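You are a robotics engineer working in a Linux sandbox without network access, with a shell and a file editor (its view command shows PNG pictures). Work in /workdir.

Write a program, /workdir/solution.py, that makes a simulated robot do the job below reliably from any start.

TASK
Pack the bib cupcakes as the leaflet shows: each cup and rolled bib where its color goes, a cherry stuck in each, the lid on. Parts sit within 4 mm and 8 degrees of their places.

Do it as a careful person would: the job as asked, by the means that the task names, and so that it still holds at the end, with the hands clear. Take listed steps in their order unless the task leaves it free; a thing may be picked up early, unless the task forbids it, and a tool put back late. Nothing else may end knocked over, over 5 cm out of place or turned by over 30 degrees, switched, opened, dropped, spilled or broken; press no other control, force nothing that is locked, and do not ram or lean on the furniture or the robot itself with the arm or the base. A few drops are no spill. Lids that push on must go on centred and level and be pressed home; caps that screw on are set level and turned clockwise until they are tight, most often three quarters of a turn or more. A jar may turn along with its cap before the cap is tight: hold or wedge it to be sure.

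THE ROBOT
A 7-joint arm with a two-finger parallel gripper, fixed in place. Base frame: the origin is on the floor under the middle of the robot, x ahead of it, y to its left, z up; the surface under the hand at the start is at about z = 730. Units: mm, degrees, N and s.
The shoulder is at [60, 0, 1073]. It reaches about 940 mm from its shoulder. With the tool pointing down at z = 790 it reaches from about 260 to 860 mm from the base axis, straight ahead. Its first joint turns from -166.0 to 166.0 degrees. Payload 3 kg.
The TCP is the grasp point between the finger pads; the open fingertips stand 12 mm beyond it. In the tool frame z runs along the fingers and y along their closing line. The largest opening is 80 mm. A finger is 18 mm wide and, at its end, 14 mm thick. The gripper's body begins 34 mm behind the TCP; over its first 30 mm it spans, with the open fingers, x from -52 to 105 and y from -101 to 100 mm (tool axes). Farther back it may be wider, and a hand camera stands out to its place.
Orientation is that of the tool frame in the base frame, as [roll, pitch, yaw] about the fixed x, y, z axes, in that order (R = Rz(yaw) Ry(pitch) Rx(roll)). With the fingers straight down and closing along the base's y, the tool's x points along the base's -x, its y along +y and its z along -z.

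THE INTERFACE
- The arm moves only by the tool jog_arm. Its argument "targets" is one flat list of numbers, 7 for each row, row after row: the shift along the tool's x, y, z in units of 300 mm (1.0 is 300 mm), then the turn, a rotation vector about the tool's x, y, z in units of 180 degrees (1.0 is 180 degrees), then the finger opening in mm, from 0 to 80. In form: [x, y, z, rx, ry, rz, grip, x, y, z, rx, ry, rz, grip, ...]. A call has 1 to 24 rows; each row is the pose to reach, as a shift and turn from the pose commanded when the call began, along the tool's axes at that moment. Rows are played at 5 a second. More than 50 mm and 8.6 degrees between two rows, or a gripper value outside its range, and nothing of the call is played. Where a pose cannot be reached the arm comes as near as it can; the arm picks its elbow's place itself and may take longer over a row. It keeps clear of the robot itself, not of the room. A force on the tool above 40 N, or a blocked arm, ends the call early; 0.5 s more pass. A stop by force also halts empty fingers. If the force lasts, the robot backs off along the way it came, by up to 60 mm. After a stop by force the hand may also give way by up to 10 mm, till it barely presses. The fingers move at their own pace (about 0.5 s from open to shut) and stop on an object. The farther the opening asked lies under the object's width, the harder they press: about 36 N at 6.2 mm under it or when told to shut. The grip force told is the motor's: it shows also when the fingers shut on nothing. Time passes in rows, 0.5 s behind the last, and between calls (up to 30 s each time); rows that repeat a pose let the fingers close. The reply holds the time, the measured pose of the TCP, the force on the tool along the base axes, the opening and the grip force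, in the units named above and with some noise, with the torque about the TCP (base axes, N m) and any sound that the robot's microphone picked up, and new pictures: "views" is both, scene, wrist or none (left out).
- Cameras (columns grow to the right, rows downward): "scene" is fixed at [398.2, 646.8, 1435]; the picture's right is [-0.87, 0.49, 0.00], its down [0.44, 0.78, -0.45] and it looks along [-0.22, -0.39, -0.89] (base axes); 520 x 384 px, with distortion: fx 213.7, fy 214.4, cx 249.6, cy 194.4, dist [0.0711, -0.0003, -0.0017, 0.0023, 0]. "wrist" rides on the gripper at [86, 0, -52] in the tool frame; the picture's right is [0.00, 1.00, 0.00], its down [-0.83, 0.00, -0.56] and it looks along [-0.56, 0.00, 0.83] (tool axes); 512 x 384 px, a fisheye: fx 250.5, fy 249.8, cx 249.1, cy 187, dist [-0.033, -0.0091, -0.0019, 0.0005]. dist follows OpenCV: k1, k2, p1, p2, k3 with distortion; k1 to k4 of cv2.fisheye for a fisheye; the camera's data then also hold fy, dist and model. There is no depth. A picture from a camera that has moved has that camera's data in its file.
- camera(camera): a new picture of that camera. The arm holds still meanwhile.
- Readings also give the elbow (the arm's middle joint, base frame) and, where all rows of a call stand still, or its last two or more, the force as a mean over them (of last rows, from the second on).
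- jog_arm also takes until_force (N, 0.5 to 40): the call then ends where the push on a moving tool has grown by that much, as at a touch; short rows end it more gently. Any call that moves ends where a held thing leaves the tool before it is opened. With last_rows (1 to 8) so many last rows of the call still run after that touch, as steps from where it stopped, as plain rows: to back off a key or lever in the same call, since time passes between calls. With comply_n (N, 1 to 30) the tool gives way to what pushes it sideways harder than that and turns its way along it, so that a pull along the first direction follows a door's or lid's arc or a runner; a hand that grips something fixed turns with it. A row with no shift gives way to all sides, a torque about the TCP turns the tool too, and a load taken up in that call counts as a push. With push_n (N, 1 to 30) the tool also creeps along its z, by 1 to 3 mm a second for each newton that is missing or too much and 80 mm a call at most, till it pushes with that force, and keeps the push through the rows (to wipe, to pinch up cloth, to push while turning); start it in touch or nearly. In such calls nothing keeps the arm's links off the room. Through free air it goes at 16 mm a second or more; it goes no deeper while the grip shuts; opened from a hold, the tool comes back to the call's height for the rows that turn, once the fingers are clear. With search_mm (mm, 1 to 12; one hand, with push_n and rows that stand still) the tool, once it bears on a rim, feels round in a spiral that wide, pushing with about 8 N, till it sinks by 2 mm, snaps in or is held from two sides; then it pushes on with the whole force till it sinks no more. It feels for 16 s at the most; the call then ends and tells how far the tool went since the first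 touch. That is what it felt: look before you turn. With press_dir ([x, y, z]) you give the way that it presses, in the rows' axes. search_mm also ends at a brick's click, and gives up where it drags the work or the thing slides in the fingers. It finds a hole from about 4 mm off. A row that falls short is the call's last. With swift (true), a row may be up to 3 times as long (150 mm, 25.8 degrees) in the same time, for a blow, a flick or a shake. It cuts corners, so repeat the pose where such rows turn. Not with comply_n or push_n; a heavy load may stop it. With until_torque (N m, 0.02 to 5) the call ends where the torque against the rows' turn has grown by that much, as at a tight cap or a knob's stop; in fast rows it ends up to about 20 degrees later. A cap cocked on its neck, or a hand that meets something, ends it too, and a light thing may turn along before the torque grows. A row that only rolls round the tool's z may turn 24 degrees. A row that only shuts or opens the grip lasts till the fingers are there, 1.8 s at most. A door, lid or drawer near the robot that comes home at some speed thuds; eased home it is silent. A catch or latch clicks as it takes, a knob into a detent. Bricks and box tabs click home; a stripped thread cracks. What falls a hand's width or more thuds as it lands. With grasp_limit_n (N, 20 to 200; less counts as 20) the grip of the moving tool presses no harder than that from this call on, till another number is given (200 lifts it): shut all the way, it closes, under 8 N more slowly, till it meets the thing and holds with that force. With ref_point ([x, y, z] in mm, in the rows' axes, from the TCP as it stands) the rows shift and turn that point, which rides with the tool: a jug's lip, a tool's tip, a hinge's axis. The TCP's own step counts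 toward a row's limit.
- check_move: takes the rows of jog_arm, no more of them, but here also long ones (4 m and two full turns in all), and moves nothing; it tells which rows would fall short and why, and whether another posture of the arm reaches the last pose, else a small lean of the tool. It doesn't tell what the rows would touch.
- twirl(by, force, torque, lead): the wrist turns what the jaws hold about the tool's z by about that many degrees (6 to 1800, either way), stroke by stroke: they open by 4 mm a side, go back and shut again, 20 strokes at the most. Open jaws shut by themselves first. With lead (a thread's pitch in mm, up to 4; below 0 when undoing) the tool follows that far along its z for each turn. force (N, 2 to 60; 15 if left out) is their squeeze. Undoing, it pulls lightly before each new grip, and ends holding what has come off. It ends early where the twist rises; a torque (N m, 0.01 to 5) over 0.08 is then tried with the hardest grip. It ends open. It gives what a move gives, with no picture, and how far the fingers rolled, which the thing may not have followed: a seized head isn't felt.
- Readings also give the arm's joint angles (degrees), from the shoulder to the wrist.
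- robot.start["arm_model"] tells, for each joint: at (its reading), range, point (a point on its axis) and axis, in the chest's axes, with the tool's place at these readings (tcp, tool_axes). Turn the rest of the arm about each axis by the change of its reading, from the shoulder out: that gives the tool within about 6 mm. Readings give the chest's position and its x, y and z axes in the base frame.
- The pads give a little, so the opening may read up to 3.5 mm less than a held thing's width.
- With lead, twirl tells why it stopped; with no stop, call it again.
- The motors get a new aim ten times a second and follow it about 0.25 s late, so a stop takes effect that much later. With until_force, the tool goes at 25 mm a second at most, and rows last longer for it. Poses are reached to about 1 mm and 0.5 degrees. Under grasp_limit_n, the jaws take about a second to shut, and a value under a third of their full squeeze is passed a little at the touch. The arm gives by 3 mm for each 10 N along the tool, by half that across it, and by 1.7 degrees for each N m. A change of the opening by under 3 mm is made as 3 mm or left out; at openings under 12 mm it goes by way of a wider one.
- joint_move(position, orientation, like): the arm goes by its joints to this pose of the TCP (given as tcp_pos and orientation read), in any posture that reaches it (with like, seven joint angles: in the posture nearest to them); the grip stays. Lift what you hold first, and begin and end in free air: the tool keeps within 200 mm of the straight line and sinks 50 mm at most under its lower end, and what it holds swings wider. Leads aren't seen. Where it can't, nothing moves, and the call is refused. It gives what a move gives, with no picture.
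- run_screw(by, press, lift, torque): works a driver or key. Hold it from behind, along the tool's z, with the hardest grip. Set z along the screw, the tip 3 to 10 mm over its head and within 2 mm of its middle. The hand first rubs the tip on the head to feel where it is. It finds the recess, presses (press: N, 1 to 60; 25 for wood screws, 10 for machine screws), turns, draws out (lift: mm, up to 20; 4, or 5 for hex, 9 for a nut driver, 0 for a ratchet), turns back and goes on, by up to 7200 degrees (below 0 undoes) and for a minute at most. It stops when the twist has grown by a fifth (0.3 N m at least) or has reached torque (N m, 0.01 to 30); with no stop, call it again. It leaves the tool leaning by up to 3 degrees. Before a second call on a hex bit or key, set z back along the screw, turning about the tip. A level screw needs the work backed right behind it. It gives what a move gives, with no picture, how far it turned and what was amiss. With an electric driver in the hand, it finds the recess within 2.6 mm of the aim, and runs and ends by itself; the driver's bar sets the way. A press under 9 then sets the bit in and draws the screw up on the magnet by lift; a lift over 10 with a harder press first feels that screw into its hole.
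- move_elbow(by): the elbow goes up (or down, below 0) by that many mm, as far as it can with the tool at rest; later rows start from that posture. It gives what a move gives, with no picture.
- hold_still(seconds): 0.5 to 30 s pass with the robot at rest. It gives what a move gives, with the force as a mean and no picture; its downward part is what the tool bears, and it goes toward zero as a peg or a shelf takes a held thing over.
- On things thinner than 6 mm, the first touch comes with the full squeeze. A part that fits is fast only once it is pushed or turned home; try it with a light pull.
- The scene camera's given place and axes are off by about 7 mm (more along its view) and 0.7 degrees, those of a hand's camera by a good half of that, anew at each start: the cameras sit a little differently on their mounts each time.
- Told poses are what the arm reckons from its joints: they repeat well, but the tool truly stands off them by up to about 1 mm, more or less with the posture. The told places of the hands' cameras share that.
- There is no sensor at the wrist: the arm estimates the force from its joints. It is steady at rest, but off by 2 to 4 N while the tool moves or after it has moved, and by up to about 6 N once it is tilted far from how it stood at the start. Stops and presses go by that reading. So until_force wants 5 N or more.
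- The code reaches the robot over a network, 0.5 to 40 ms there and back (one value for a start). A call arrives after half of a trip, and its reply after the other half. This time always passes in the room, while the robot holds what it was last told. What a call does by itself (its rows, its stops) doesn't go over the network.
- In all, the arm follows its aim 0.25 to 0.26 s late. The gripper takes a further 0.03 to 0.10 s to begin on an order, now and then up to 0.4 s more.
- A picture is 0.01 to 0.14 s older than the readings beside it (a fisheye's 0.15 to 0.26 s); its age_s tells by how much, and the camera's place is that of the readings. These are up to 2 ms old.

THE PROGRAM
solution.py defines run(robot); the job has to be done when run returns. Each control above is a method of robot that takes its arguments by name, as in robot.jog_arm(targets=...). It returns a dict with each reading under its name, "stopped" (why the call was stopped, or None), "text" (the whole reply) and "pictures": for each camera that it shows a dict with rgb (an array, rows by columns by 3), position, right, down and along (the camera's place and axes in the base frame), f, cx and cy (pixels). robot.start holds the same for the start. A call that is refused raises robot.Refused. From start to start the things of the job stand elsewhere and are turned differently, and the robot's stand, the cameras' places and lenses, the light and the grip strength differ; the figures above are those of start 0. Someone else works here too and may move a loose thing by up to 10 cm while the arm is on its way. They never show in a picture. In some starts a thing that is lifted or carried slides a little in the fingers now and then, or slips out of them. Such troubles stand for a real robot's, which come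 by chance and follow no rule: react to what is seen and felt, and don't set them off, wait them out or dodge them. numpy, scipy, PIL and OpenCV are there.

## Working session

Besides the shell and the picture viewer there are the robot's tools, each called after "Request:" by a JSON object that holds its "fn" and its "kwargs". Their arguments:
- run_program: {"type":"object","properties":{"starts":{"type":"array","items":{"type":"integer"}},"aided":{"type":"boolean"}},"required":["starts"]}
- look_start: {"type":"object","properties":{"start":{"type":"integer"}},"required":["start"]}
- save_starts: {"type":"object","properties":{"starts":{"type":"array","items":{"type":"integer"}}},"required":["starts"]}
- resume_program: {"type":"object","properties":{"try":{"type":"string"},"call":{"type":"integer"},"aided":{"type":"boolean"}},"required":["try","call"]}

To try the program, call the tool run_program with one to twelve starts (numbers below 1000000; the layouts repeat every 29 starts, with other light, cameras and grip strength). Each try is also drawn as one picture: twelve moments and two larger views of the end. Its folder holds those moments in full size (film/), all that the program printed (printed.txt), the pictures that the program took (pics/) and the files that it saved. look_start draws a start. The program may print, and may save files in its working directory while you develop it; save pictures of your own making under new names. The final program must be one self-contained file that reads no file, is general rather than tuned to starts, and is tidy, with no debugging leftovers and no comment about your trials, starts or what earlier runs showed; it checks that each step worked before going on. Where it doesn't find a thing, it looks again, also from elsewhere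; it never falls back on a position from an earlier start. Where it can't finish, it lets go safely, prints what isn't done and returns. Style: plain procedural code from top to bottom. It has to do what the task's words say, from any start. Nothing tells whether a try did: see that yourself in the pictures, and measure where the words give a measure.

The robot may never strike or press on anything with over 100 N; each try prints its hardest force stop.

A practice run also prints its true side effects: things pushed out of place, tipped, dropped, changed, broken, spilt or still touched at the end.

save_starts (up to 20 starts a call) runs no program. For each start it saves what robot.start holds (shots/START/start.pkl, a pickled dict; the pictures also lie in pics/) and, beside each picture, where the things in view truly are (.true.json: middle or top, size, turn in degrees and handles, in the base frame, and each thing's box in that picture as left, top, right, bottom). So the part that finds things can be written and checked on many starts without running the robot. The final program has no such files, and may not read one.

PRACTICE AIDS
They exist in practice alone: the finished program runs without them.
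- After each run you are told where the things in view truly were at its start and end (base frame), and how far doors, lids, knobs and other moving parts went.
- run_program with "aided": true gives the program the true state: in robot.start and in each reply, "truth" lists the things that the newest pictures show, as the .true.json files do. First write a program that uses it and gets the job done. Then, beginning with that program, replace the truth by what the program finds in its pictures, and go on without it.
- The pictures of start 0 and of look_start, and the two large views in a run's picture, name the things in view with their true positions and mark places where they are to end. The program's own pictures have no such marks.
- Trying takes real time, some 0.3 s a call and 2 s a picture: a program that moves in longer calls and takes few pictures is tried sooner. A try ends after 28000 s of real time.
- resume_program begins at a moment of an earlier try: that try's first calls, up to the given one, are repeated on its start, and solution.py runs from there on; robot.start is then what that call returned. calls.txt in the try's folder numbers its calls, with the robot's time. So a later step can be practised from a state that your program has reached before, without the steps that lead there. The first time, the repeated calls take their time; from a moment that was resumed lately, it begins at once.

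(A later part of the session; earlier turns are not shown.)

```bash
cd /workdir; ls; ls dev | head -100; wc -l src/*.py; cat dev/mk.sh
```

```text
dev
pics
runs
shots
solution.py
src
start0
a.png
b.png
base.py
base2.py
c.png
cal.pkl
clean_v1.py
clean_v2.py
clean_v3.py
col.pkl
colchk.py
collect.py
cr.py
crop.py
d.png
e40.py
e41.py
e42.py
e43.py
e44.py
e45.py
e46.py
e50.py
e51.py
e52.py
e53.py
e54.py
e55.py
ed.py
ev.sh
exp_drop.py
hook.py
k1.py
kin.py
lg.py
lm.py
m43.py
m44.py
m45.py
m_scene0.png
m_scene1.png
m_scene2.png
m_scene3.png
m_wrist0.png
m_wrist1.png
m_wrist2.png
m_wrist3.png
meas.py
mk.sh
mm.py
mont.py
off.py
p1.py
p2.py
p3.py
p4.py
p5.py
p6.py
prof.pkl
q1.py
q10.py
q11.py
q12.py
q13.py
q14.py
q15.py
q16.py
q17.py
q18.py
q19.py
q2.py
q20.py
q21.py
q22.py
q23.py
q24.py
q25.py
q26.py
q27.py
q28.py
q3.py
q30.py
q31.py
q32.py
q33.py
q34.py
q4.py
q40.py
q41.out
q41.py
q42.py
q43.out
q43.py
q44.py
q45.pkl
q45.py
q46.py
q5.py
q6.py
q7.py
  155 src/a_head.py
  250 src/b_move.py
  370 src/c_see.py
  473 src/d_find.py
  695 src/e_job.py
 1943 total
#!/bin/bash
# mk.sh [clean | resume RUN CALL]: build solution.py from src (with the dev hook unless "clean")
cd /workdir; if [ "$1" = clean ]; then cat src/*.py > solution.py; else cat src/*.py dev/hook.py > solution.py; fi
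if [ "$1" = resume ]; then python - "$2" "$3" <<'P'
import sys,pickle,base64,zlib
L=pickle.load(open('/workdir/runs/%s/log.pkl'%sys.argv[1],'rb')); old=L[int(sys.argv[2])]['S']
start={k:L[0][k] for k in ('arm_model','chest position','orientation','joint angles','tcp_pos','gripper_width','grasp_force')}
s=open('solution.py').read().replace('RESUME = None','RESUME = %r'%base64.b64encode(zlib.compress(pickle.dumps((old,start)))).decode()); open('solution.py','w').write(s)
P
fi
python -m pyflakes solution.py 2>/dev/null | head; python -c "import ast;ast.parse(open('/workdir/solution.py').read())"; wc -l solution.py
```

```bash
cd /workdir; cat src/e_job.py
```

```text
# ---------------------------------------------------------------- taking and setting down

# For each kind: tilts of the hand and openings to take it with, grip force, widths that show it is held, how far it
# may sit off along and about the tool's axes, opening that lets it go, how far over its seat it is looked at, how far
# it may be left to sink by itself, and the step between the turns in which it may sit.
HANDLING = {
    "insert": {"tilts": [0, -10, -20, 10], "openings": [34], "force": 30, "widths": (0.3, 4.5),
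               "play": (3, 0.5, 3, 1, 4, 1), "release": 20, "hover": 42, "drop": 0, "step": 180},
    "cup": {"tilts": [0, -8, -16, 8, 16], "openings": [20, 15], "force": 24, "widths": (0.6, 8),
            "play": (1, 0.5, 2, 1, 3, 0.5), "release": 13, "hover": 42, "drop": 2, "step": 15},
    "bib": {"tilts": [0, -8, -16, 8, 16], "openings": [68, 58], "force": 24, "widths": (38, 50),
            "play": (1, 0.3, 2, 0.5, 3, 0.01), "release": 55, "hover": 44, "drop": 7, "step": 15},
    "cherry": {"tilts": [0, -15, 15, -30, 27, 38], "openings": [34, 26, 23], "force": 20, "widths": (13, 19),
               "play": (0.7, 0.5, 1.5, 3, 3, 3), "release": 28, "hover": 38, "drop": 7, "step": 15},
    "lid": {"tilts": [0, 8, 14, 20, 25, 30, -10], "openings": [40], "force": 200, "widths": (14, 20),
            "play": (2, 0.5, 2, 1, 3, 1), "release": 34, "hover": 82, "drop": 0, "step": 90},
}
# Tilts of the hand for a thing that lies on its side: to set it upright, and only to lay it elsewhere.
RIGHTING = {"cup": [-48, -43, -53], "bib": [-41, -46, -36], "cherry": [-39, -45, -33, -51]}
SHIFTING = {"cup": [-26, -34, 24], "bib": [0, -12, 12, -24], "cherry": [0, -12, 12, -24, 24, -33]}
BACK = 62.0             # how far before a grip the hand stops to look
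LIFT = 85.0


def lying(thing):
    return lean(thing) > 45


def in_block(thing):
    return thing["kind"] == "cherry" and not lying(thing) and size(blocks() - thing["p"]).min() < 8


def perched(thing):
    """Whether a round thing rests on something else than the tray or the table."""
    return thing["p"][2] > rested(thing)["p"][2] + 6


def grips(thing, tilts):
    """Poses in which the hand can take a thing, each with a cost."""
    kind, options = thing["kind"], []
    if kind == "cherry" and lying(thing):
        for tilt, angle, back, aside, rise in itertools.product(tilts, (0, -12, 12, -24, 24, -44, 44), (0, 180), (0, -4, 4),
                                                                (1.6, 3.5, 5.5) if perched(thing) else (1.6,)):
            astride = tilt > 0 if back else tilt < 0        # the fingertips then stand on both sides of the stick
            if (not astride or abs(angle) < 30) and (abs(tilt) < 35 or not (back or aside)) and (abs(tilt) < 15 or rise < 4):
                heading = bearing(thing["R"][:, 2]) + angle + back
                low = TIPS * np.cos(np.radians(tilt)) + 9 * abs(np.sin(np.radians(tilt)))
                pose = aimed(thing["p"] + UP * (low + rise - BALL) + way(heading) * aside, heading, tilt)
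                options.append((abs(tilt - tilts[0]) / 8 + abs(angle) / 12 + abs(aside) / 3 + rise / 2, pose))
        return options
    turns = [(abs(tilt) / 10, heading, tilt) for tilt in tilts for heading in range(0, 360, HANDLING[kind]["step"])]
    heights, shorts = {"insert": (PLATE + 19, PLATE + 27), "bib": (45, 49.5), "cherry": (2,), "lid": (99.8,)}.get(kind), (0,)
    if kind in ROUND and lying(thing):
        thing = posed(thing, middle_of(thing), bearing(thing["R"][:, 2]), lean(thing))
        turns = [(number / 2 + abs(spin) / 6, heading + spin, tilt + sign * lean(thing)) for number, tilt in enumerate(tilts)
                 for heading, sign in ((0, 1), (180, -1)) for spin in (0, -11, 11)
                 if abs(tilt + sign * lean(thing)) < (60 if kind == "cup" else 120)]
        heights, shorts = (45, 49.5, 38), (0, 6)
    for cost, heading, tilt in turns:
        R = thing["R"] @ axes([0, 0, 0, heading, tilt, 0])
        if kind == "cup":
            for side in -1, 1:
                wall = world(thing, UP * 37.5 + side * 26 * way(heading + 90) - way(heading) * tilt / 10)
                options.append((cost, pose_of(wall, turn(-9.5 * side * thing["R"] @ way(heading)) @ R)))
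        else:
            options += [(cost + 4 * (number > 0) + short / 8, pose_of(world(thing, UP * height) - short * R[:, 2], R))
                        for number, height in enumerate(heights) for short in shorts]
    return options


def in_hand(thing, pose):
    """A thing in the frame of the tool; a round one is turned about its axis to face as the tool does."""
    load = inside(tool_at(pose), thing)
    if load["kind"] in ROUND:
        load["R"] = align(-UP, load["R"][:, 2]) @ FLIP
    return load


def seat_pose(load, goal):
    R = goal["R"] @ load["R"].T
    return pose_of(goal["p"] - R @ load["p"], R)


def tightness(room):
    return 0.3 * max(0, 10 - room)


def plan_drop(load, goals, start, joints, ease, least):
    """The number of the best of the goals that the arm can bring its load to; None if there is none."""
    how, options = HANDLING[load["kind"]], []
    for number, goal in enumerate(goals):
        seat = seat_pose(load, goal)
        room = clearance([shifted(seat, UP * how["drop"])], how["release"])
        if room > least:
            options.append((tightness(room) * 3 + abs(seat[3] - start[3]) / 200, number, seat))
    for _, number, seat in sorted(options, key=lambda option: option[0]):
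        hover = shifted(seat, UP * how["hover"])
        if within_reach([hover, seat], ease) and route(start, joints, hover, how["widths"][1], load, ease, [seat]):
            return number
    return None


def before(grip, back=BACK):
    return shifted(grip, -back * axes(grip)[:, 2])


def apart(one, two):
    """How unlike two poses are, in mm and degrees together."""
    return size(one[:3] - two[:3]) + abs(one - two)[3:].max()


def plan_grip(thing, tilts, goals, eases=EASE, least=1.0):
    """The best grip and opening from which the thing can be brought to one of the goals; None if there is none."""
    how, options = HANDLING[thing["kind"]], []
    for cost, grip in grips(thing, tilts):
        shut = clearance([grip], np.mean(how["widths"]), skip=thing)
        cost += abs(grip[3] - S["pose"][3]) / 100 + min(apart(before(grip), S["pose"]), 20) / 5
        cost += sum(max(0, 9 - apart(grip, blocked) / 4) for blocked in S["blocked"])
        for number, opening in enumerate(how["openings"]) if shut > least else []:
            room = clearance([before(grip, back) for back in (0, 4, 8, 13, 20, 30, 45, BACK)], opening, skip=thing)
            if room > least:
                options.append((cost + number + tightness(min(room, shut)) + 4 * (room < 2.5), grip, opening))
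            if room > 7:
                break
    for ease in eases:
        for _, grip, opening in sorted(options, key=lambda option: option[0]):
            lifted = shifted(grip, UP * LIFT)
            if within_reach([before(grip), grip, lifted], ease):
                found = route(S["pose"], S["joints"], before(grip), opening, None, ease, [grip, lifted])
                forget(thing)
                load = in_hand(thing, grip)
                works = found and (not goals or plan_drop(load, goals, lifted, found[1], ease, 2) is not None)
                S["things"].append(thing)
                if works:
                    return grip, opening
    return None


def check_near(thing, view):
    """Measure a thing again from close by, and make sure that its neighbours are where they were."""
    if thing["kind"] == "cherry":
        thing["p"] = search(dict(thing, R=np.eye(3)), [view], 12)[0]["p"]
    share = refit(thing, [view], 8)
    if share < 0.4 or (thing["kind"] in ROUND and share + (showing(thing, [view]) or 0) < 0.95):
        raise Trouble("the %s is not where it was" % name(thing))
    if thing["kind"] == "cherry" and follow_up(S["tray"], [view]) and in_block(thing):
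        across = view["tool"]["R"][:, 1]        # gripped beside its hole, the stick would bind
        off = blocks()[size(blocks() - thing["p"]).argmin()] - thing["p"]
        thing["p"] = thing["p"] + across * np.clip(off @ across, -1.5, 1.5)
    for other in S["things"]:
        if other["kind"] in ("cup", "bib") and not other.get("packed") and size(other["p"] - thing["p"]) < 170:
            seen = showing(other, [view])
            if seen is not None and seen < 0.25:
                raise Trouble("the %s has moved" % name(other))


def lifts_tray(cherry):
    """Draw a gripped cherry a little way out of its block, and see whether the block comes along."""
    first = look()
    pixels = project(first, cherry["p"] + grid(range(-24, 25, 2), range(-24, 25, 2), [-26]))
    play([shifted(S["pose"], UP * 10)], 2.5)
    one, two = (sample((shade(view, "wood") + shade(view, "brown")) * first["open"], pixels) for view in (first, look()))
    return np.minimum(one, two).sum() > 0.8 * np.maximum(one, two).sum()


def take(thing, tilts, goals):
    """Go to a thing, look at it once more, grip it and lift it."""
    how, looked = HANDLING[thing["kind"]], None
    for _ in range(5):
        found = plan_grip(thing, tilts, goals)
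        if found is None:
            raise Trouble("no way to take the %s" % name(thing))
        grip, S["opening"] = found
        if looked is not None and apart(before(grip), looked) < 10:
            break
        if not travel([before(grip)], [grip]):
            raise Trouble("no way to the %s" % name(thing))
        looked = S["pose"]
        check_near(thing, look())
    else:
        raise Trouble("the %s does not stay in its place" % name(thing))
    move([before(grip)])
    if not feel_to(grip, 6 if thing["kind"] == "lid" else 2.5):
        S["blocked"].append(grip)
        play([before(grip)])
        raise Trouble("the hand met something on its way to the %s" % name(thing))
    set_grip(0, grasp_limit_n=how["force"])
    if not how["widths"][0] < S["width"] < how["widths"][1]:
        S["blocked"].append(grip)
        set_grip(found[1])
        play([before(grip)])
        raise Trouble("the grip on the %s failed" % name(thing))
    load = in_hand(thing, S["pose"])
    centred = [0, 1] if thing["kind"] == "cup" else [1]
    load["p"][centred] = in_hand(thing, grip)["p"][centred]
    if in_block(thing) and lifts_tray(thing):
        play([grip], 2)
        set_grip(found[1])
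        play([before(grip)])
        raise Trouble("the cherry binds in its block")
    forget(thing)
    S.update(load=load, taken=grip, blocked=[], jams=0)
    play([shifted(S["pose"], UP * 16)], 4)
    check_grip()
    move([shifted(grip, UP * LIFT)])


def holding():
    low, high = HANDLING[S["load"]["kind"]]["widths"]
    return low < S["width"] < high and S["squeeze"] > 10


def check_grip():
    if not holding():
        raise Trouble("the %s has slipped out of the hand" % name(S["load"]))


def slid(load, angle, x, z):
    """A load that has turned and shifted between the fingers."""
    return outside(make("slide", [x, 0, z], turn([0, angle, 0])), load)


def refind_cherry(view):
    """The least slide and turn of the cherry in the fingers that agrees with a picture."""
    tool, load = view["tool"], S["load"]
    best, least = outside(tool, load), 0.35
    for x, z, angle in itertools.product((0, -4, 4), (0, 5), (0, -12, -24, 12)):
        held = outside(tool, slid(load, angle, x, z))
        fit(held, [view], [0.15, 0.5, 1.5, 0.01, 0.01, 0.01], 6, tool)
        sight = unit(held["p"] - view["p"])         # only a turn about the line of sight shows plainly
        aim_stick(held, [view], np.array([turn(sight * aside) @ -held["R"][:, 2] for aside in range(-20, 21, 2)]))
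        share = fit(held, [view], [0.15, 0.5, 1.5, 3, 1.5, 3], 4, tool)
        if share > least:
            best, least = held, share + 0.14
        if least > 1 or (angle == 12 and least > 0.85):
            break
    return best


def measure_load():
    """Look how the load sits in the hand. Returns the picture, for what it shows beside the load.

    One picture tells little about depth, so a round thing keeps its depth unless it has plainly slid or turned.
    """
    check_grip()
    view, load, kind = look(), S["load"], S["load"]["kind"]
    tool, spread = view["tool"], np.array(HANDLING[kind]["play"])
    best = outside(tool, load)
    least = fit(best, [view], spread * ([0.005, 1, 1, 1, 0.005, 1] if kind in ROUND else 1), 4, tool) + 0.18
    if kind == "cherry":
        if least < 0.85 or S["jams"] or size(local(tool, best["p"]) - load["p"]) > 1.7:
            best = refind_cherry(view)
    else:
        if least < 0.5:
            best, least = outside(tool, load), 0.35
        for angle, x, z in itertools.product((0, -12, 12), (0, -4, 4), (0, 5)):
            if least > 0.75:
                break
            held = outside(tool, slid(load, angle, x, z))
            share = fit(held, [view], spread, 4, tool)
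            if share > least:
                best, least = held, share + 0.12
    S["load"] = in_hand(best, S["pose"])
    if kind != "lid":
        cover(view, shell(best))
    return view


def lower(seat, kind):
    """Lower the load to its seat, feeling for what is in the way. Returns whether it got there."""
    how = HANDLING[kind]
    move([shifted(seat, UP * how["hover"])])
    for _ in range(how["drop"]):
        if min(clearance([seat], opening) for opening in (S["width"], how["release"])) < 1.2:
            seat = shifted(seat, UP)
    beyond = {"insert": 3, "lid": 3, "cup": -1.3}.get(kind, 0)
    play([shifted(seat, -UP * beyond)], max(2, how["hover"] / 21), until_force=6)
    if S["pose"][2] < seat[2] + 3:
        return True
    check_grip()
    move([shifted(S["pose"], UP * 10)])
    return False


def check_box(kind, view):
    """Measure the box again past the load. Returns whether it is where it was."""
    if kind != "lid":
        return track_box([view], 5)
    box = dict(S["box"])        # what shows through the lid is too vague to go by
    if refit(box, [view], 5) < 0.3 or size(box["p"] - S["box"]["p"]) > 5:
        raise Trouble("the box is not where it was")
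    return True


def bring(task):
    """Carry the load over its place, look again at both and lower it until it sits."""
    kind, number = task[0], None
    for _ in range(5 if kind in ("cherry", "lid") else 8):
        check_grip()
        for ease in EASE:
            number = plan_drop(S["load"], goals_of(task), S["pose"], S["joints"], ease, 0.5) if number is None else number
        if number is None:
            raise Trouble("no way to set the %s down" % name(S["load"]))
        planned = seat_pose(S["load"], goals_of(task)[number])
        if not travel([shifted(planned, UP * HANDLING[kind]["hover"])], [planned]):
            raise Trouble("no way to carry the %s" % name(S["load"]))
        view, jams = measure_load(), S["jams"]
        if not check_box(kind, view) and (kind != "insert" or jams):
< truncated lines 311-356 >
...thing is not skip], 0)


def righting_room(thing):
    """The room that the hand has to take a lying thing so as to set it upright."""
    _, grip = min(grips(thing, RIGHTING[thing["kind"]][:1]), key=lambda option: option[0])
    return clearance([grip], HANDLING[thing["kind"]]["openings"][0])


def lay_out(thing):
    """Lay a thing on a free part of the tray, with its foot towards the robot. Returns it as it lies there."""
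    take(thing, SHIFTING[thing["kind"]], None)
    load, held, options = S["load"], outside(tool_at(S["pose"]), S["load"]), []
    spots = world(S["tray"], grid(range(-80, 81, 20), range(-140, 81, 20), [5 + BALL]))
    costs = abs(size(spots[:, :2]) - 620) - 8 * np.minimum(room_at(spots, None), 80)
    for number, angle in itertools.product(costs.argsort()[:30], (20, 45, -5, 70)):
        place = dict(held, R=rz(bearing(spots[number]) + angle - bearing(held["R"][:, 2])) @ held["R"])
        place = rested(dict(place, p=spots[number] - place["R"][:, 2] * MIDDLE[thing["kind"]]))
        options.append((costs[number] + abs(angle - 25) + 400 * (righting_room(place) < 5), place))
    for _, place in sorted(options, key=lambda option: option[0])[:40]:
        seat = seat_pose(load, place)
        if clearance([seat], HANDLING[thing["kind"]]["release"]) > 2 and travel([shifted(seat, UP * 40)], [seat]):
            return set_down(seat)
    raise Trouble("no place to lay the %s down" % name(thing))


def sweep(cherry):
    """With the shut fingers, push a cherry that lies against something out into the open."""
    ball, tip, options = cherry["p"], world(cherry, -UP * STICK), []
    least = min(BALL, room_at(ball, cherry)) - 0.7
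    for heading, length in itertools.product(yaw(S["tray"]) + np.arange(0, 360, 15), (16, 24, 34, 44)):
        path = np.linspace(2, length, 12)[:, None] * way(heading)
        room = room_at(ball + path, cherry)
        if room.min() > least:
            cost = length / 8 - min(room[-1], 34) + 6 * (room_at(tip + path, cherry).min() < 1)
            for angle, aside, outward in itertools.product(range(0, 360, 90), (0, -3, 3), (0, 14)):
                R = turn(outward * way(bearing(ball) - 90)) @ axes([0, 0, 0, heading + angle, 0, 0])
                half, low = (14.2 if angle % 180 else 9), 9 * abs(R[2, 0]) + 14.2 * abs(R[2, 1])
                tips = ball - way(heading) * (BALL + half + 3 + outward / 7) + way(heading + 90) * aside + UP * (low + 1.4)
                options.append((cost + half / 3 + abs(aside) + outward / 2, pose_of(tips - TIPS * R[:, 2], R),
                                way(heading) * (length + 3)))
    for _, start, push in sorted(options, key=lambda option: option[0]):
        end, over = shifted(start, push), shifted(start, UP * 50)
        if clearance(steps(start, [end], 4), 0, skip=cherry) > 1.2 and clearance(steps(over, [start], 5), 0) > 0.5:
            S["opening"] = 0.0
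            if travel([over], [start, end]):
                if feel_to(start, 1.5):
                    feel_to(end)
                play([shifted(S["pose"], UP * 12 - unit(push) * 3)], 4)
                move([shifted(S["pose"], UP * 40)])
                cherry["p"] = ball + push
                return cherry
    raise Trouble("the cherry cannot be freed")


def make_ready(thing, task):
    """Measure a thing that lies on its side, and shift it until the hand can take it so as to set it upright."""
    kind = thing["kind"]
    for attempt in range(6):
        if attempt or kind != "cherry":
            examine(thing)
        if kind == "cherry" and lying(thing):
            measure_stick(thing)
        if not lying(thing) or plan_grip(thing, RIGHTING[kind], goals_of(task), EASE[:2 + attempt // 2], 3.0):
            return thing
        if kind == "cherry" and not perched(thing) and not plan_grip(thing, SHIFTING[kind], None, EASE, 3.0):
            thing = sweep(thing)
        else:
            thing = lay_out(thing)
    raise Trouble("no way to set the %s upright" % name(thing))


# ---------------------------------------------------------------- things that are too far out

def near_rim():
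    """From the middle of the tray to the middle of its rim on the robot's side."""
    rims = np.array([[0, -183, 0], [0, 183, 0], [-128, 0, 0], [128, 0, 0]]) @ S["tray"]["R"].T
    return rims[size(S["tray"]["p"] + rims).argmin()]


def slide_tray(shift):
    """Pinch the rim of the tray and slide it over the table."""
    tray, rim = S["tray"], near_rim()
    S["opening"] = 24.0
    for aside, side in itertools.product((0, -35, 35, -70, 70), (90, -90)):
        grip = aimed(tray["p"] + rim + way(bearing(rim) + 90) * aside + UP * (7.5 + TIPS), bearing(rim) + side)
        end = shifted(grip, shift)
        if clearance(steps(before(grip), [grip], 8), 24, skip=tray) > 3 and travel([before(grip)], [grip, end]):
            if feel_to(grip, 1.5):
                set_grip(0, grasp_limit_n=30)
                if 0.5 < S["width"] < 9:
                    play([end], 5, until_force=15)
                    tray["p"] = tray["p"] + (S["pose"] - grip)[:3] * [1, 1, 0]
                set_grip(24)
            move([before(S["pose"])])
            return
    raise Trouble("no way to take hold of the tray")


def draw_near(thing):
    """Draw the tray towards the robot if a thing on it is too far out for the hand. Returns whether it was drawn."""
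    tray, length = S["tray"], min(size(thing["p"][:2]) - 830, 110)
    if length < 30 or floor_at(thing["p"]) == TABLE or (S["home"] is not None and size(S["home"] - tray["p"]) > 25):
        return False
    tilts, least = (SHIFTING[thing["kind"]], 3.0) if lying(thing) else (HANDLING[thing["kind"]]["tilts"], 1.0)
    if S["failures"][sort_of(thing)] < 2 and (length < 55 or plan_grip(thing, tilts, None, EASE, least)):
        return False
    for part, angle in itertools.product((1, 0.6), (0, -15, 15, -30, 30)):
        shift = way(bearing(near_rim()) + angle) * length * part
        if all(distance(S[key], shell(tray) + shift * share).min() > 4 for key in ("box", "lid") for share in (0.3, 0.6, 1)):
            S["home"] = tray["p"] if S["home"] is None else S["home"]
            slide_tray(shift)
            return True
    return False


def return_tray():
    """Slide the tray back to where it was drawn from."""
    for angle in 0, 50, -40, 90:
        S["opening"] = 80.0
        if track_tray(visit(overlook(S["tray"]["p"] + UP * 5, 225, 0.27, [angle, angle + 20]))):
            if size(S["home"] - S["tray"]["p"]) < 15:
                return
            slide_tray(S["home"] - S["tray"]["p"])
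    raise Trouble("the tray is not back in its place")


# ---------------------------------------------------------------- the steps of the leaflet

def packed():
    return {thing["packed"]: thing for thing in S["things"] if thing.get("packed")}


def open_tasks():
    return [task for task in TASKS if task not in packed()]


def next_task():
    """Among things of one kind the order is free: one that has failed twice waits for the others."""
    tasks = open_tasks()
    return min((task for task in tasks if task[0] == tasks[0][0]), key=lambda task: S["failures"][task[:2]] // 2)


def enter(thing, task):
    """Count a thing as packed."""
    thing["packed"], S["failures"][task[:2]] = task, 0
    S["lost"].pop(task[:2], None)


def under(task):
    """The packed thing that takes a cup, bib or cherry."""
    kind = {"cup": "insert", "bib": "cup", "cherry": "bib"}[task[0]]
    return next(thing for done, thing in packed().items() if done[0] == kind and done[2] in (task[2], (0, 0)))


def goals_of(task):
    """The place of a thing in the box, in each of the turns in which it may sit there."""
    kind, box = task[0], S["box"]
    if kind == "cherry":
        p = np.r_[world(under(task), UP * 55.5)[:2], TABLE + IN_BIB]
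    elif kind in ROUND:
        place, holes = world(box, [*task[2], 0]), world(S["insert"], grid([-40.5, 40.5], [-40.5, 40.5], [0]))
        p = (place + holes[size(holes - place).argmin()]) / 2       # the insert has a little play in the box
        p[2] = TABLE + BOX_FLOOR + (3 if kind == "bib" else 0)
    else:
        p = world(box, UP * (BOX_FLOOR if kind == "insert" else BOX_SHOULDER))
    return [make("goal", p, rz(yaw(box) + angle)) for angle in range(0, 360, HANDLING[kind]["step"])]


def sits(thing, task):
    """Whether a thing is in its place."""
    goal = dict(thing, **{key: goals_of(task)[0][key] for key in "pR"})
    off = middle_of(thing) - middle_of(goal)
    if thing["kind"] in ("cup", "cherry"):      # beside its hole, it would stand high or lean
        return size(off[:2]) < 5.7 and -5.5 < off[2] < 3.4 and lean(thing) < 9
    askew = 0 if thing["kind"] == "bib" else abs(wrap(yaw(thing) - yaw(goal), HANDLING[thing["kind"]]["step"]))
    return size(off) < 3.8 and max(lean(thing), askew) < 7.5


def inspect():
    """A picture of the box from above, which is measured again in it."""
    S["opening"] = 80.0
    box = S["box"]
    nearest = np.clip(S["pose"][3] - bearing(box["p"]), -30, 110)
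    views = visit(overlook(box["p"] + UP * 60, 95, 0, [nearest, 45, 0]))
    if not track_box(views) and not S["lid"].get("packed"):
        find_box()
        views = visit(overlook(box["p"] + UP * 60, 95, 0))
    return views


def confirm(thing):
    """Make sure that a thing that was set down sits in its place; if not, it counts as loose again."""
    task = thing["packed"]
    if thing["kind"] == "cherry" or refit(thing, inspect(), 4) < 0.35 or not sits(thing, task):
        lose(thing)
        if thing["kind"] in ROUND:
            track_box(examine(thing))
        else:
            thing = find_flat(thing["kind"])
        if not sits(thing, task):
            raise Trouble("the %s is not in its place" % name(thing))
    enter(thing, task)


def check_packed():
    """Make sure that the box is where it was, and the cherries that are packed."""
    views = inspect()
    for thing in packed().values():
        seen = showing(thing, views) if thing["kind"] == "cherry" else None
        if seen is not None and seen < 0.4:
            confirm(thing)


def choose(sort):
    """Find the thing that is to be packed next; after failures, another one."""
    kind, lost, failures = sort[0], S["lost"].get(sort), S["failures"][sort]
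    if kind not in ROUND:
        thing = S[kind] if lost is None else find_flat(kind)
        if kind == "insert" or size((thing["p"] - S["box"]["p"])[:2]) > 150:
            check_packed()
        return thing
    if lost is not None and abs(local(S["box"], lost["p"])[:2]).max() < 80 and failures % 6 < 4:
        forget(lost)
        thing = find_near(sort, lost["p"])
        if thing is not None:
            return thing
    found = read_tray(sort)
    if not found or failures % 6 == 5 or (lost is not None and len(found) < missing(sort)):
        return find_fallen(sort, S["lost"].pop(sort, S["tray"])["p"])
    if kind == "cherry":
        found.sort(key=lambda thing: (lying(thing), -room_at(thing["p"], thing)))
    else:
        found.sort(key=lambda thing: (not lying(thing), abs(size(thing["p"][:2]) - 620)))
    thing = found[failures // 2 % len(found)]
    if kind != "cherry" and not lying(thing) and failures and thing["share"] < 0.6:
        examine(thing)
    return thing


def pack(task):
    """One step of the leaflet: take a thing, set it in its place and check it."""
    kind = task[0]
    if S["load"] is None:
        thing = choose(task[:2])
        if sits(thing, task):
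            enter(thing, task)
            return
        if kind in ROUND and draw_near(thing):
            raise Trouble("the %s was too far out" % name(thing))
        if kind in ROUND and lying(thing):
            thing = make_ready(thing, task)
        take(thing, RIGHTING[kind] if kind in ROUND and lying(thing) else HANDLING[kind]["tilts"], goals_of(task))
        if kind in ("cherry", "lid"):
            measure_load()
    bring(task)
    if kind == "lid":
        play([shifted(S["pose"], -UP * 6)], 1, until_force=12)
    held = outside(tool_at(S["pose"]), S["load"])
    confirm(let_go(min(goals_of(task), key=lambda goal: abs(wrap(yaw(goal) - yaw(held)))), task))


def recover(task):
    """After a step that failed: see whether the load is still held, get the hand clear and look round again."""
    kind, failures = task[0], S["failures"][task[:2]]
    if S["load"] is not None:
        set_grip(0)
        if not holding():
            fallen, S["load"] = outside(tool_at(S["pose"]), S["load"]), None
            lose(fallen)
            if kind not in ROUND:
                keep(make(kind, np.r_[middle_of(fallen)[:2], TABLE + 20], rz(yaw(fallen))))
    elif kind not in ROUND and S["front"]:
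        lose(S[kind])
    if S["pose"][2] < TABLE + 150:
        play([shifted(S["pose"], UP * (TABLE + 150 - S["pose"][2]))], 20)
    if S["load"] is not None and (failures % 2 == 0 or kind == "lid" or S["jams"] > 3):
        put_back()
    if S["load"] is None and kind in ROUND and failures % 2 == 0:
        follow_up(under(task), inspect())
    if S["load"] is None and S["front"] and failures % 3 == 0:
        find_box()
        find_flat("lid")


def attempt(step, *details):
    """Carry out a step. Returns whether it worked."""
    try:
        step(*details)
        return True
    except (Trouble, S["robot"].Refused) as trouble:
        print("Trouble: %s." % trouble)
        return False


def work_on(task):
    if not S["calibrated"]:
        calibrate(survey())
    if not S["front"]:
        find_front()
    pack(task)


def last_look():
    """See whether the cherries are still in their places under the lid, whose haze makes them pink."""
    views = views_round(S["box"]["p"] + UP * 60, 110, 0.1)
    for task, thing in packed().items():
        seen = [showing(dict(thing, colour="rosy"), [view]) for view in views] if task[0] == "cherry" else []
        if max((share for share in seen if share is not None), default=1) < 0.6:
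            thing["packed"] = None


def withdraw():
    S["opening"] = 80.0 if S["load"] is None else S["opening"]
    angle = bearing(S["pose"])
    if not travel([aimed(way(angle) * reach + UP * (TABLE + 260), angle + 30) for reach in (560, 480, 640)]):
        move([shifted(S["pose"], UP * 60)])


def run(robot):
    begin(robot)
    task = None
    while open_tasks():
        task = next_task() if S["load"] is None else task
        if S["failures"][task[:2]] >= 12:
            break
        if not attempt(work_on, task):
            S["failures"][task[:2]] += 1
            attempt(recover, task)
    if S["load"] is not None:
        attempt(put_back)
    if S["load"] is None and S["home"] is not None:
        attempt(return_tray)
    if not open_tasks():
        attempt(last_look)
    attempt(withdraw)
    for kind, colour, place in open_tasks():
        print("Not done: the %s at %s in the box." % (name({"kind": kind, "colour": colour}), place))
    if not open_tasks():
        print("The box is packed.")
```

```bash
cd /workdir; sed -n 305,360p src/e_job.py; cat dev/ev.sh dev/tr.sh; cat dev/m45.py; cat dev/hook.py
```

```text
            raise Trouble("no way to set the %s down" % name(S["load"]))
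        planned = seat_pose(S["load"], goals_of(task)[number])
        if not travel([shifted(planned, UP * HANDLING[kind]["hover"])], [planned]):
            raise Trouble("no way to carry the %s" % name(S["load"]))
        view, jams = measure_load(), S["jams"]
        if not check_box(kind, view) and (kind != "insert" or jams):
            find_box()
            number = None
            continue
        if kind == "cup":
            follow_up(S["insert"], [view])
        seat = seat_pose(S["load"], goals_of(task)[number])
        if between(*(axes(pose)[:, 2] for pose in (seat, planned))) > 6:
            number = None
        elif size(seat[:3] - planned[:3]) < 6:
            aside = way(seat[3] + (0, 0, 0, 180, 90, -90)[jams % 6]) * (jams > 1) * (2.2 if kind == "cherry" else 1.4)
            if lower(shifted(seat, aside), kind):
                return
            S["jams"] += 1
    raise Trouble("the %s does not go into its place" % name(S["load"]))


def let_go(place, task=None):
    """Open the fingers and draw the hand up. Returns the thing, which is entered at a place as packed or loose."""
    thing, S["load"] = dict(S["load"], p=place["p"], R=place["R"], packed=task), None
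    S["things"].append(thing)
    if thing["kind"] not in ROUND:
        keep(thing)
    set_grip(max(HANDLING[thing["kind"]]["release"], S["width"] + 9))
    play([before(S["pose"], 14) if lying(thing) else shifted(S["pose"], UP * 16)], 4)
    move([shifted(S["pose"], UP * 35)])
    return thing


def set_down(seat):
    """Lower the load from above a pose until it rests, and let it go."""
    feel_to(shifted(seat, -UP))
    return let_go(outside(tool_at(S["pose"]), S["load"]))


def put_back():
    """Set the load down where it was taken; if there is no way there, where it is."""
    seat = S["taken"]
    if not travel([shifted(seat, UP * up) for up in (40, 70)], [seat]):
        seat = shifted(S["pose"], UP * (TABLE - shell(outside(tool_at(S["pose"]), S["load"]))[:, 2].min()))
    lose(set_down(seat))


# ---------------------------------------------------------------- things that lie on their side

def room_at(points, skip):
    return np.min([distance(thing, points) for thing in S["things"] if thing is not skip], 0)


def righting_room(thing):
    """The room that the hand has to take a lying thing so as to set it upright."""
#!/bin/bash
# ev.sh RUN FROM TO: the notable events of a trace
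./tr.sh $1 ${2:-0} ${3:-9999} ${4:-140} | grep -v 'fit box\|find_flat\|: elbow\|calibrate\|confirm: fit\|bring: fit\|STOP force\|survey'
#!/bin/bash
# tr.sh RUN FROM TO : compact trace between call numbers
awk -v a=${2:-0} -v b=${3:-9999} '{n=substr($1,2)+0; if(n>=a&&n<=b)print}' /workdir/runs/$1*/trace.txt | sed 's/stopped in row [0-9]*: the force on the tool changed by as much as was aske\?d\?/force/; s/  */ /g' | cut -c1-${4:-170}
from meas import check
D={
292:((377,544,170),(377,544,-10),(376,544,-10),(344,591,424,578,330,512,409,497),(408,496,329,511,423,577,344,592),(408,497,343,592,424,576,329,512)),
293:((332,527,40),(332,527,-140),(333,527,-50),(275,532,327,470,337,585,389,523),(274,532,337,584,326,470,389,523),(327,469,274,531,389,522,337,585)),
294:((343,573,-105),(343,573,-105),(342,574,-105),(293,546,314,623,371,523,392,601),(391,602,370,522,314,622,291,547),(291,547,313,622,392,602,371,521)),
295:((368,552,107),(368,552,-73),(368,551,-73),(395,602,419,525,318,578,341,501),(340,500,317,577,418,524,395,601),(417,524,318,576,396,602,341,500)),
296:((282,506,133),(282,507,-46),(282,506,-46),(284,564,224,508,339,506,280,449),(279,450,224,507,338,507,282,564),(224,508,283,564,279,449,338,506)),
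297:((595,177,-99),(595,177,-99),(595,177,-99),(641,212,628,131,561,225,548,143),(640,212,626,131,561,226,547,143),(640,212,548,143,561,227,626,130)),
298:((409,425,-146),(409,425,34),(409,425,-56),(466,414,421,481,397,369,352,436),(465,414,397,369,419,482,351,436),(351,436,419,481,465,413,397,370)),
299:((402,569,66),(403,569,66),(402,569,-24),(455,589,423,515,381,622,349,547),(348,547,381,622,424,514,455,588),(424,514,382,622,349,547,455,587)),
300:((307,570,149),(307,571,-31),(307,570,-31),(321,515,251,558,363,584,293,627),(320,515,251,558,362,585,292,626),(320,514,362,586,292,627,251,558)),
301:((625,107,-71),(625,107,-71),(625,108,-71),(650,160,677,84,573,132,599,57),(649,161,678,85,573,132,598,58),(572,132,597,58,649,162,677,85)),
302:((378,548,-46),(378,548,-45),(379,548,45),(378,492,320,550,437,549,379,606),(379,607,436,549,319,551,378,491),(319,550,378,490,378,607,436,550)),
303:((484,450,-94),(485,450,86),(485,450,-4),(528,487,448,494,523,406,441,412),(528,485,522,405,446,494,440,412),(441,412,523,404,446,493,528,486)),
}
check(D)
from colchk import *
colours('045',{k:v[0] for k,v in D.items()})
ims=[cv2.imread(raws('045_start%d'%n)[-1]) for n in D]
tile(ims,4)


# ---------------- dev: recording and tracing
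import pickle, time, copy, traceback
np.set_printoptions(suppress=True, precision=1, linewidth=170)
KIND={'cupcake box':'box','card insert':'insert','clear lid':'lid','baking cup':'cup','rolled bib':'bib','felt cherry pick':'cherry','bib tray':'tray'}
class Rec:
    def __init__(s, robot):
        s.r = robot; s.start = robot.start; s.Refused = robot.Refused; s.log = []; s.n = 0; s.pic = 0; s.stack = []; s.shares = []
        s.truth = robot.start.get('truth', []); s.add('start', {}, robot.start); s.out = open('trace.txt', 'w')
    def add(s, call, kw, rep):
        e = {k: v for k, v in rep.items() if k not in ('pictures', 'text')}
        e['n'] = s.n; e['call'] = call; e['tag'] = '/'.join(s.stack); e['kw'] = {k: v for k, v in kw.items() if k != 'targets'}
        e['row'] = kw.get('targets', [])[-7:]
        e['text'] = [l for l in rep['text'].split('\n') if l.split(':')[0] not in rep]
        e['pictures'] = {c: {k: v for k, v in p.items() if k != 'rgb'} for c, p in (rep.get('pictures') or {}).items()}
        if e['pictures'] and 'truth' in rep: s.truth = rep['truth']
        if e['pictures'] and s.n: s.pic += 1
        if s.n: e['S'] = copy.deepcopy({k: v for k, v in S.items() if k not in ('robot', 'arm')})
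        s.log.append(e)
        if s.n and rep.get('stopped'): say('STOP', rep['stopped'][:70], np.array(rep['tcp_pos']), 'F', np.array(rep['wrist_force']), 'w', rep['gripper_width'])
        if call == 'joint_move': say('elbow', np.array(rep['joint angles']).round(), 't', rep['time_s'], 'moved', np.array(rep['tcp_pos']) - S['pose'][:3])
        for k in rep:
            if 'sound' in k: say('SOUND', rep[k])
    def __getattr__(s, call):
        def f(**kw):
            drop = call == 'jog_arm' and inject(s, kw)
            rep = getattr(s.r, call)(**kw); s.n += 1
            if drop: rep = dict(rep, stopped='test drop')
            pass; s.add(call, kw, rep); return rep
        return f
DROP = {}
PLANNED = {}
def inject(s, kw):
    ld = S.get('load')
    if ld is None or ld['kind'] not in DROP or s.stack not in (['take'], ['bring']): return False
    key = (ld['kind'], ld['colour'], len(open_tasks()))
    if key not in PLANNED:
        rng = np.random.default_rng(int(abs(S['box']['p'][0] * 1000)) + len(open_tasks()))
        PLANNED[key] = None if rng.random() > DROP[ld['kind']] else rng.uniform(-0.3, 0.95)
    f = PLANNED[key]; T = np.array(kw['targets']).reshape(-1, 7)
    if f is None or np.linalg.norm(T[-1, :3]) * 300 < 55 or (s.stack == ['take'] and f >= 0): return False
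    k = len(T) - 2 if f < 0 else min(int(f * len(T)), len(T) - 2)
    T = np.vstack([T, T[-1:], T[-1:]])[:k + 3]; T[k + 1:, 6] = min(80, S['width'] + 16); kw['targets'] = T.ravel().tolist()
    PLANNED[key] = None; say('DROP', name(ld), '%.2f' % f)
    return True
def say(*a):
    R = S['robot']; print('c%d p%d %s:' % (R.n, R.pic, '/'.join(R.stack[-2:])), *a, file=R.out, flush=True)
def versus(t):
    mid = world(t, UP * {'box':18,'insert':24,'lid':48,'cup':19,'bib':28,'tray':9,'cherry':-12.7}.get(t['kind'], 0))
    T = [x for x in S['robot'].truth if KIND.get(x['name']) == t['kind']]
    if not T: return 'at %s lean %.0f' % (t['p'], lean(t))
    x = min(T, key=lambda x: size(mid - x['centre'])); out = 'err %s' % (mid - x['centre'])
    if t['kind'] in ('box', 'insert', 'lid', 'tray'): out += ' yaw %.1f' % wrap(yaw(t) - x['yaw'], 90)
    if t['kind'] == 'cherry' and x['tilt'] > 45: out += ' dir %.0f' % wrap(bearing(-t['R'][:, 2]) - x['yaw'] - 90)
    return out + ' lean %.1f/%d' % (lean(t), x['tilt'])
MISS = 0.6
_lower = lower
def lower(seat, kind):
    key = ('miss', len(open_tasks()))
    if kind == 'cherry' and key not in PLANNED:
        rng = PLANNED[key] = np.random.default_rng(int(abs(S['box']['p'][0] * 1000)) + len(open_tasks()))
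        if rng.random() < MISS:
            for _ in range(12):
                wrong = seat + [0, 0, 0, 0, -rng.uniform(10, 28), rng.uniform(-18, 18)]
                wrong[:3] += (axes(seat) - axes(wrong)) @ S['load']['p']
                if clearance([wrong], 28) > 3 and follow(S['joints'], steps(S['pose'], [shifted(wrong, UP * 38), wrong]), EASE[1]) is not None:
                    say('MISS', wrong - seat); seat = wrong; break
    return _lower(seat, kind)
def trace(fname):
    f = globals()[fname]
    def g(*a, **k):
        R = S['robot']; R.stack.append(fname); t0 = time.process_time()
        try: r = f(*a, **k)
        except Trouble as e:
            if not getattr(e, 'said', 0): say('TROUBLE', e); e.said = 1
            raise
        finally: R.stack.pop()
        if fname == 'take': say('took', name(S['load']), 'pose', S['pose'].round(), 'w', S['width'], 'j', S['joints'].round())
        if fname == 'lower': say('seated' if r else 'JAM', 'pose', S['pose'], 'dz %.1f' % (S['pose'][2] - a[0][2]), 'j', S['joints'].round())
        if fname in ('examine', 'find_flat'): t = a[0] if fname == 'examine' else r; say(fname, name(t), t['p'], versus(t), {k: round(float(t[k]), 2) for k in ('score', 'share', 'mark') if k in t})
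        if fname == "spots_near": say("spots", a[1], [(t["p"].round().tolist(), round(float(t["score"]), 2)) for t in r])
        if fname == 'lifts_tray': say('lifts', r)
        if fname == "slide_tray": say("slid", a[0], S["tray"]["p"])
        if fname == 'sweep': say('swept to', r['p'])
        if fname == 'measure_load': say('load', S['load']['p'], S['load']['R'][:, 2].round(2).tolist(), 'w', S['width'], versus(outside(tool_at(S['pose']), S['load'])), R.shares[0], max(R.shares), len(R.shares)); R.shares = []
        if fname == 'measure_stick': say('stick', versus(a[0]))
        if fname == 'calibrate': say('lens', S['lens'].round(2).tolist(), [(t['kind'], round(float(t.get('score', 0)), 2)) for t in S['things']])
        if fname == 'plan_grip' and (r is None or time.process_time() - t0 > 3): say('plan', r, '%.1fs' % (time.process_time() - t0))
        if fname == 'read_tray': say('tray', [(name(t) + '*' * int(lying(t)), round(float(t.get('share', t.get('score', 0))), 2)) for t in S['things'] if t['kind'] in ROUND and 'score' in t and not t.get('packed')])
        return r
    globals()[fname] = g
for _n in '''survey calibrate find_front find_box inspect read_tray take check_near plan_grip bring measure_load let_go confirm measure_stick lay_out
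  slide_tray last_look lifts_tray find_near spots_near lower examine find_flat find_fallen sweep put_back recover withdraw'''.split():
    if _n in globals(): trace(_n)
_fit = fit
def fit(t, *a, **k):
    q = _fit(t, *a, **k)
    if not {'read_tray', 'measure_load', 'examine', 'measure_stick'} & set(S['robot'].stack): say('fit', name(t), '%.2f' % q, versus(t))
    if 'measure_load' in S['robot'].stack: S['robot'].shares.append(round(float(q), 2))
    return q
_run = run
RESUME = None
if RESUME:
    import base64, zlib
    _begin = begin
    def begin(robot):
        old, arm_model = pickle.loads(zlib.decompress(base64.b64decode(RESUME)))
        robot.start = dict(arm_model, **robot.start); start = robot.start
        robot.start = dict(start, **arm_model); _begin(robot); S.update(old)
        for kind in ('box', 'tray', 'insert', 'lid', 'leaflet'): S[kind] = next((t for t in S['things'] if t['kind'] == kind), S[kind])
        if 'orientation' in start: note(start)
def run(robot):
    R = Rec(robot); S['robot'] = R
    try: _run(R)
    except Exception: say(traceback.format_exc()); raise
    finally: pickle.dump(R.log, open('log.pkl', 'wb'))
```

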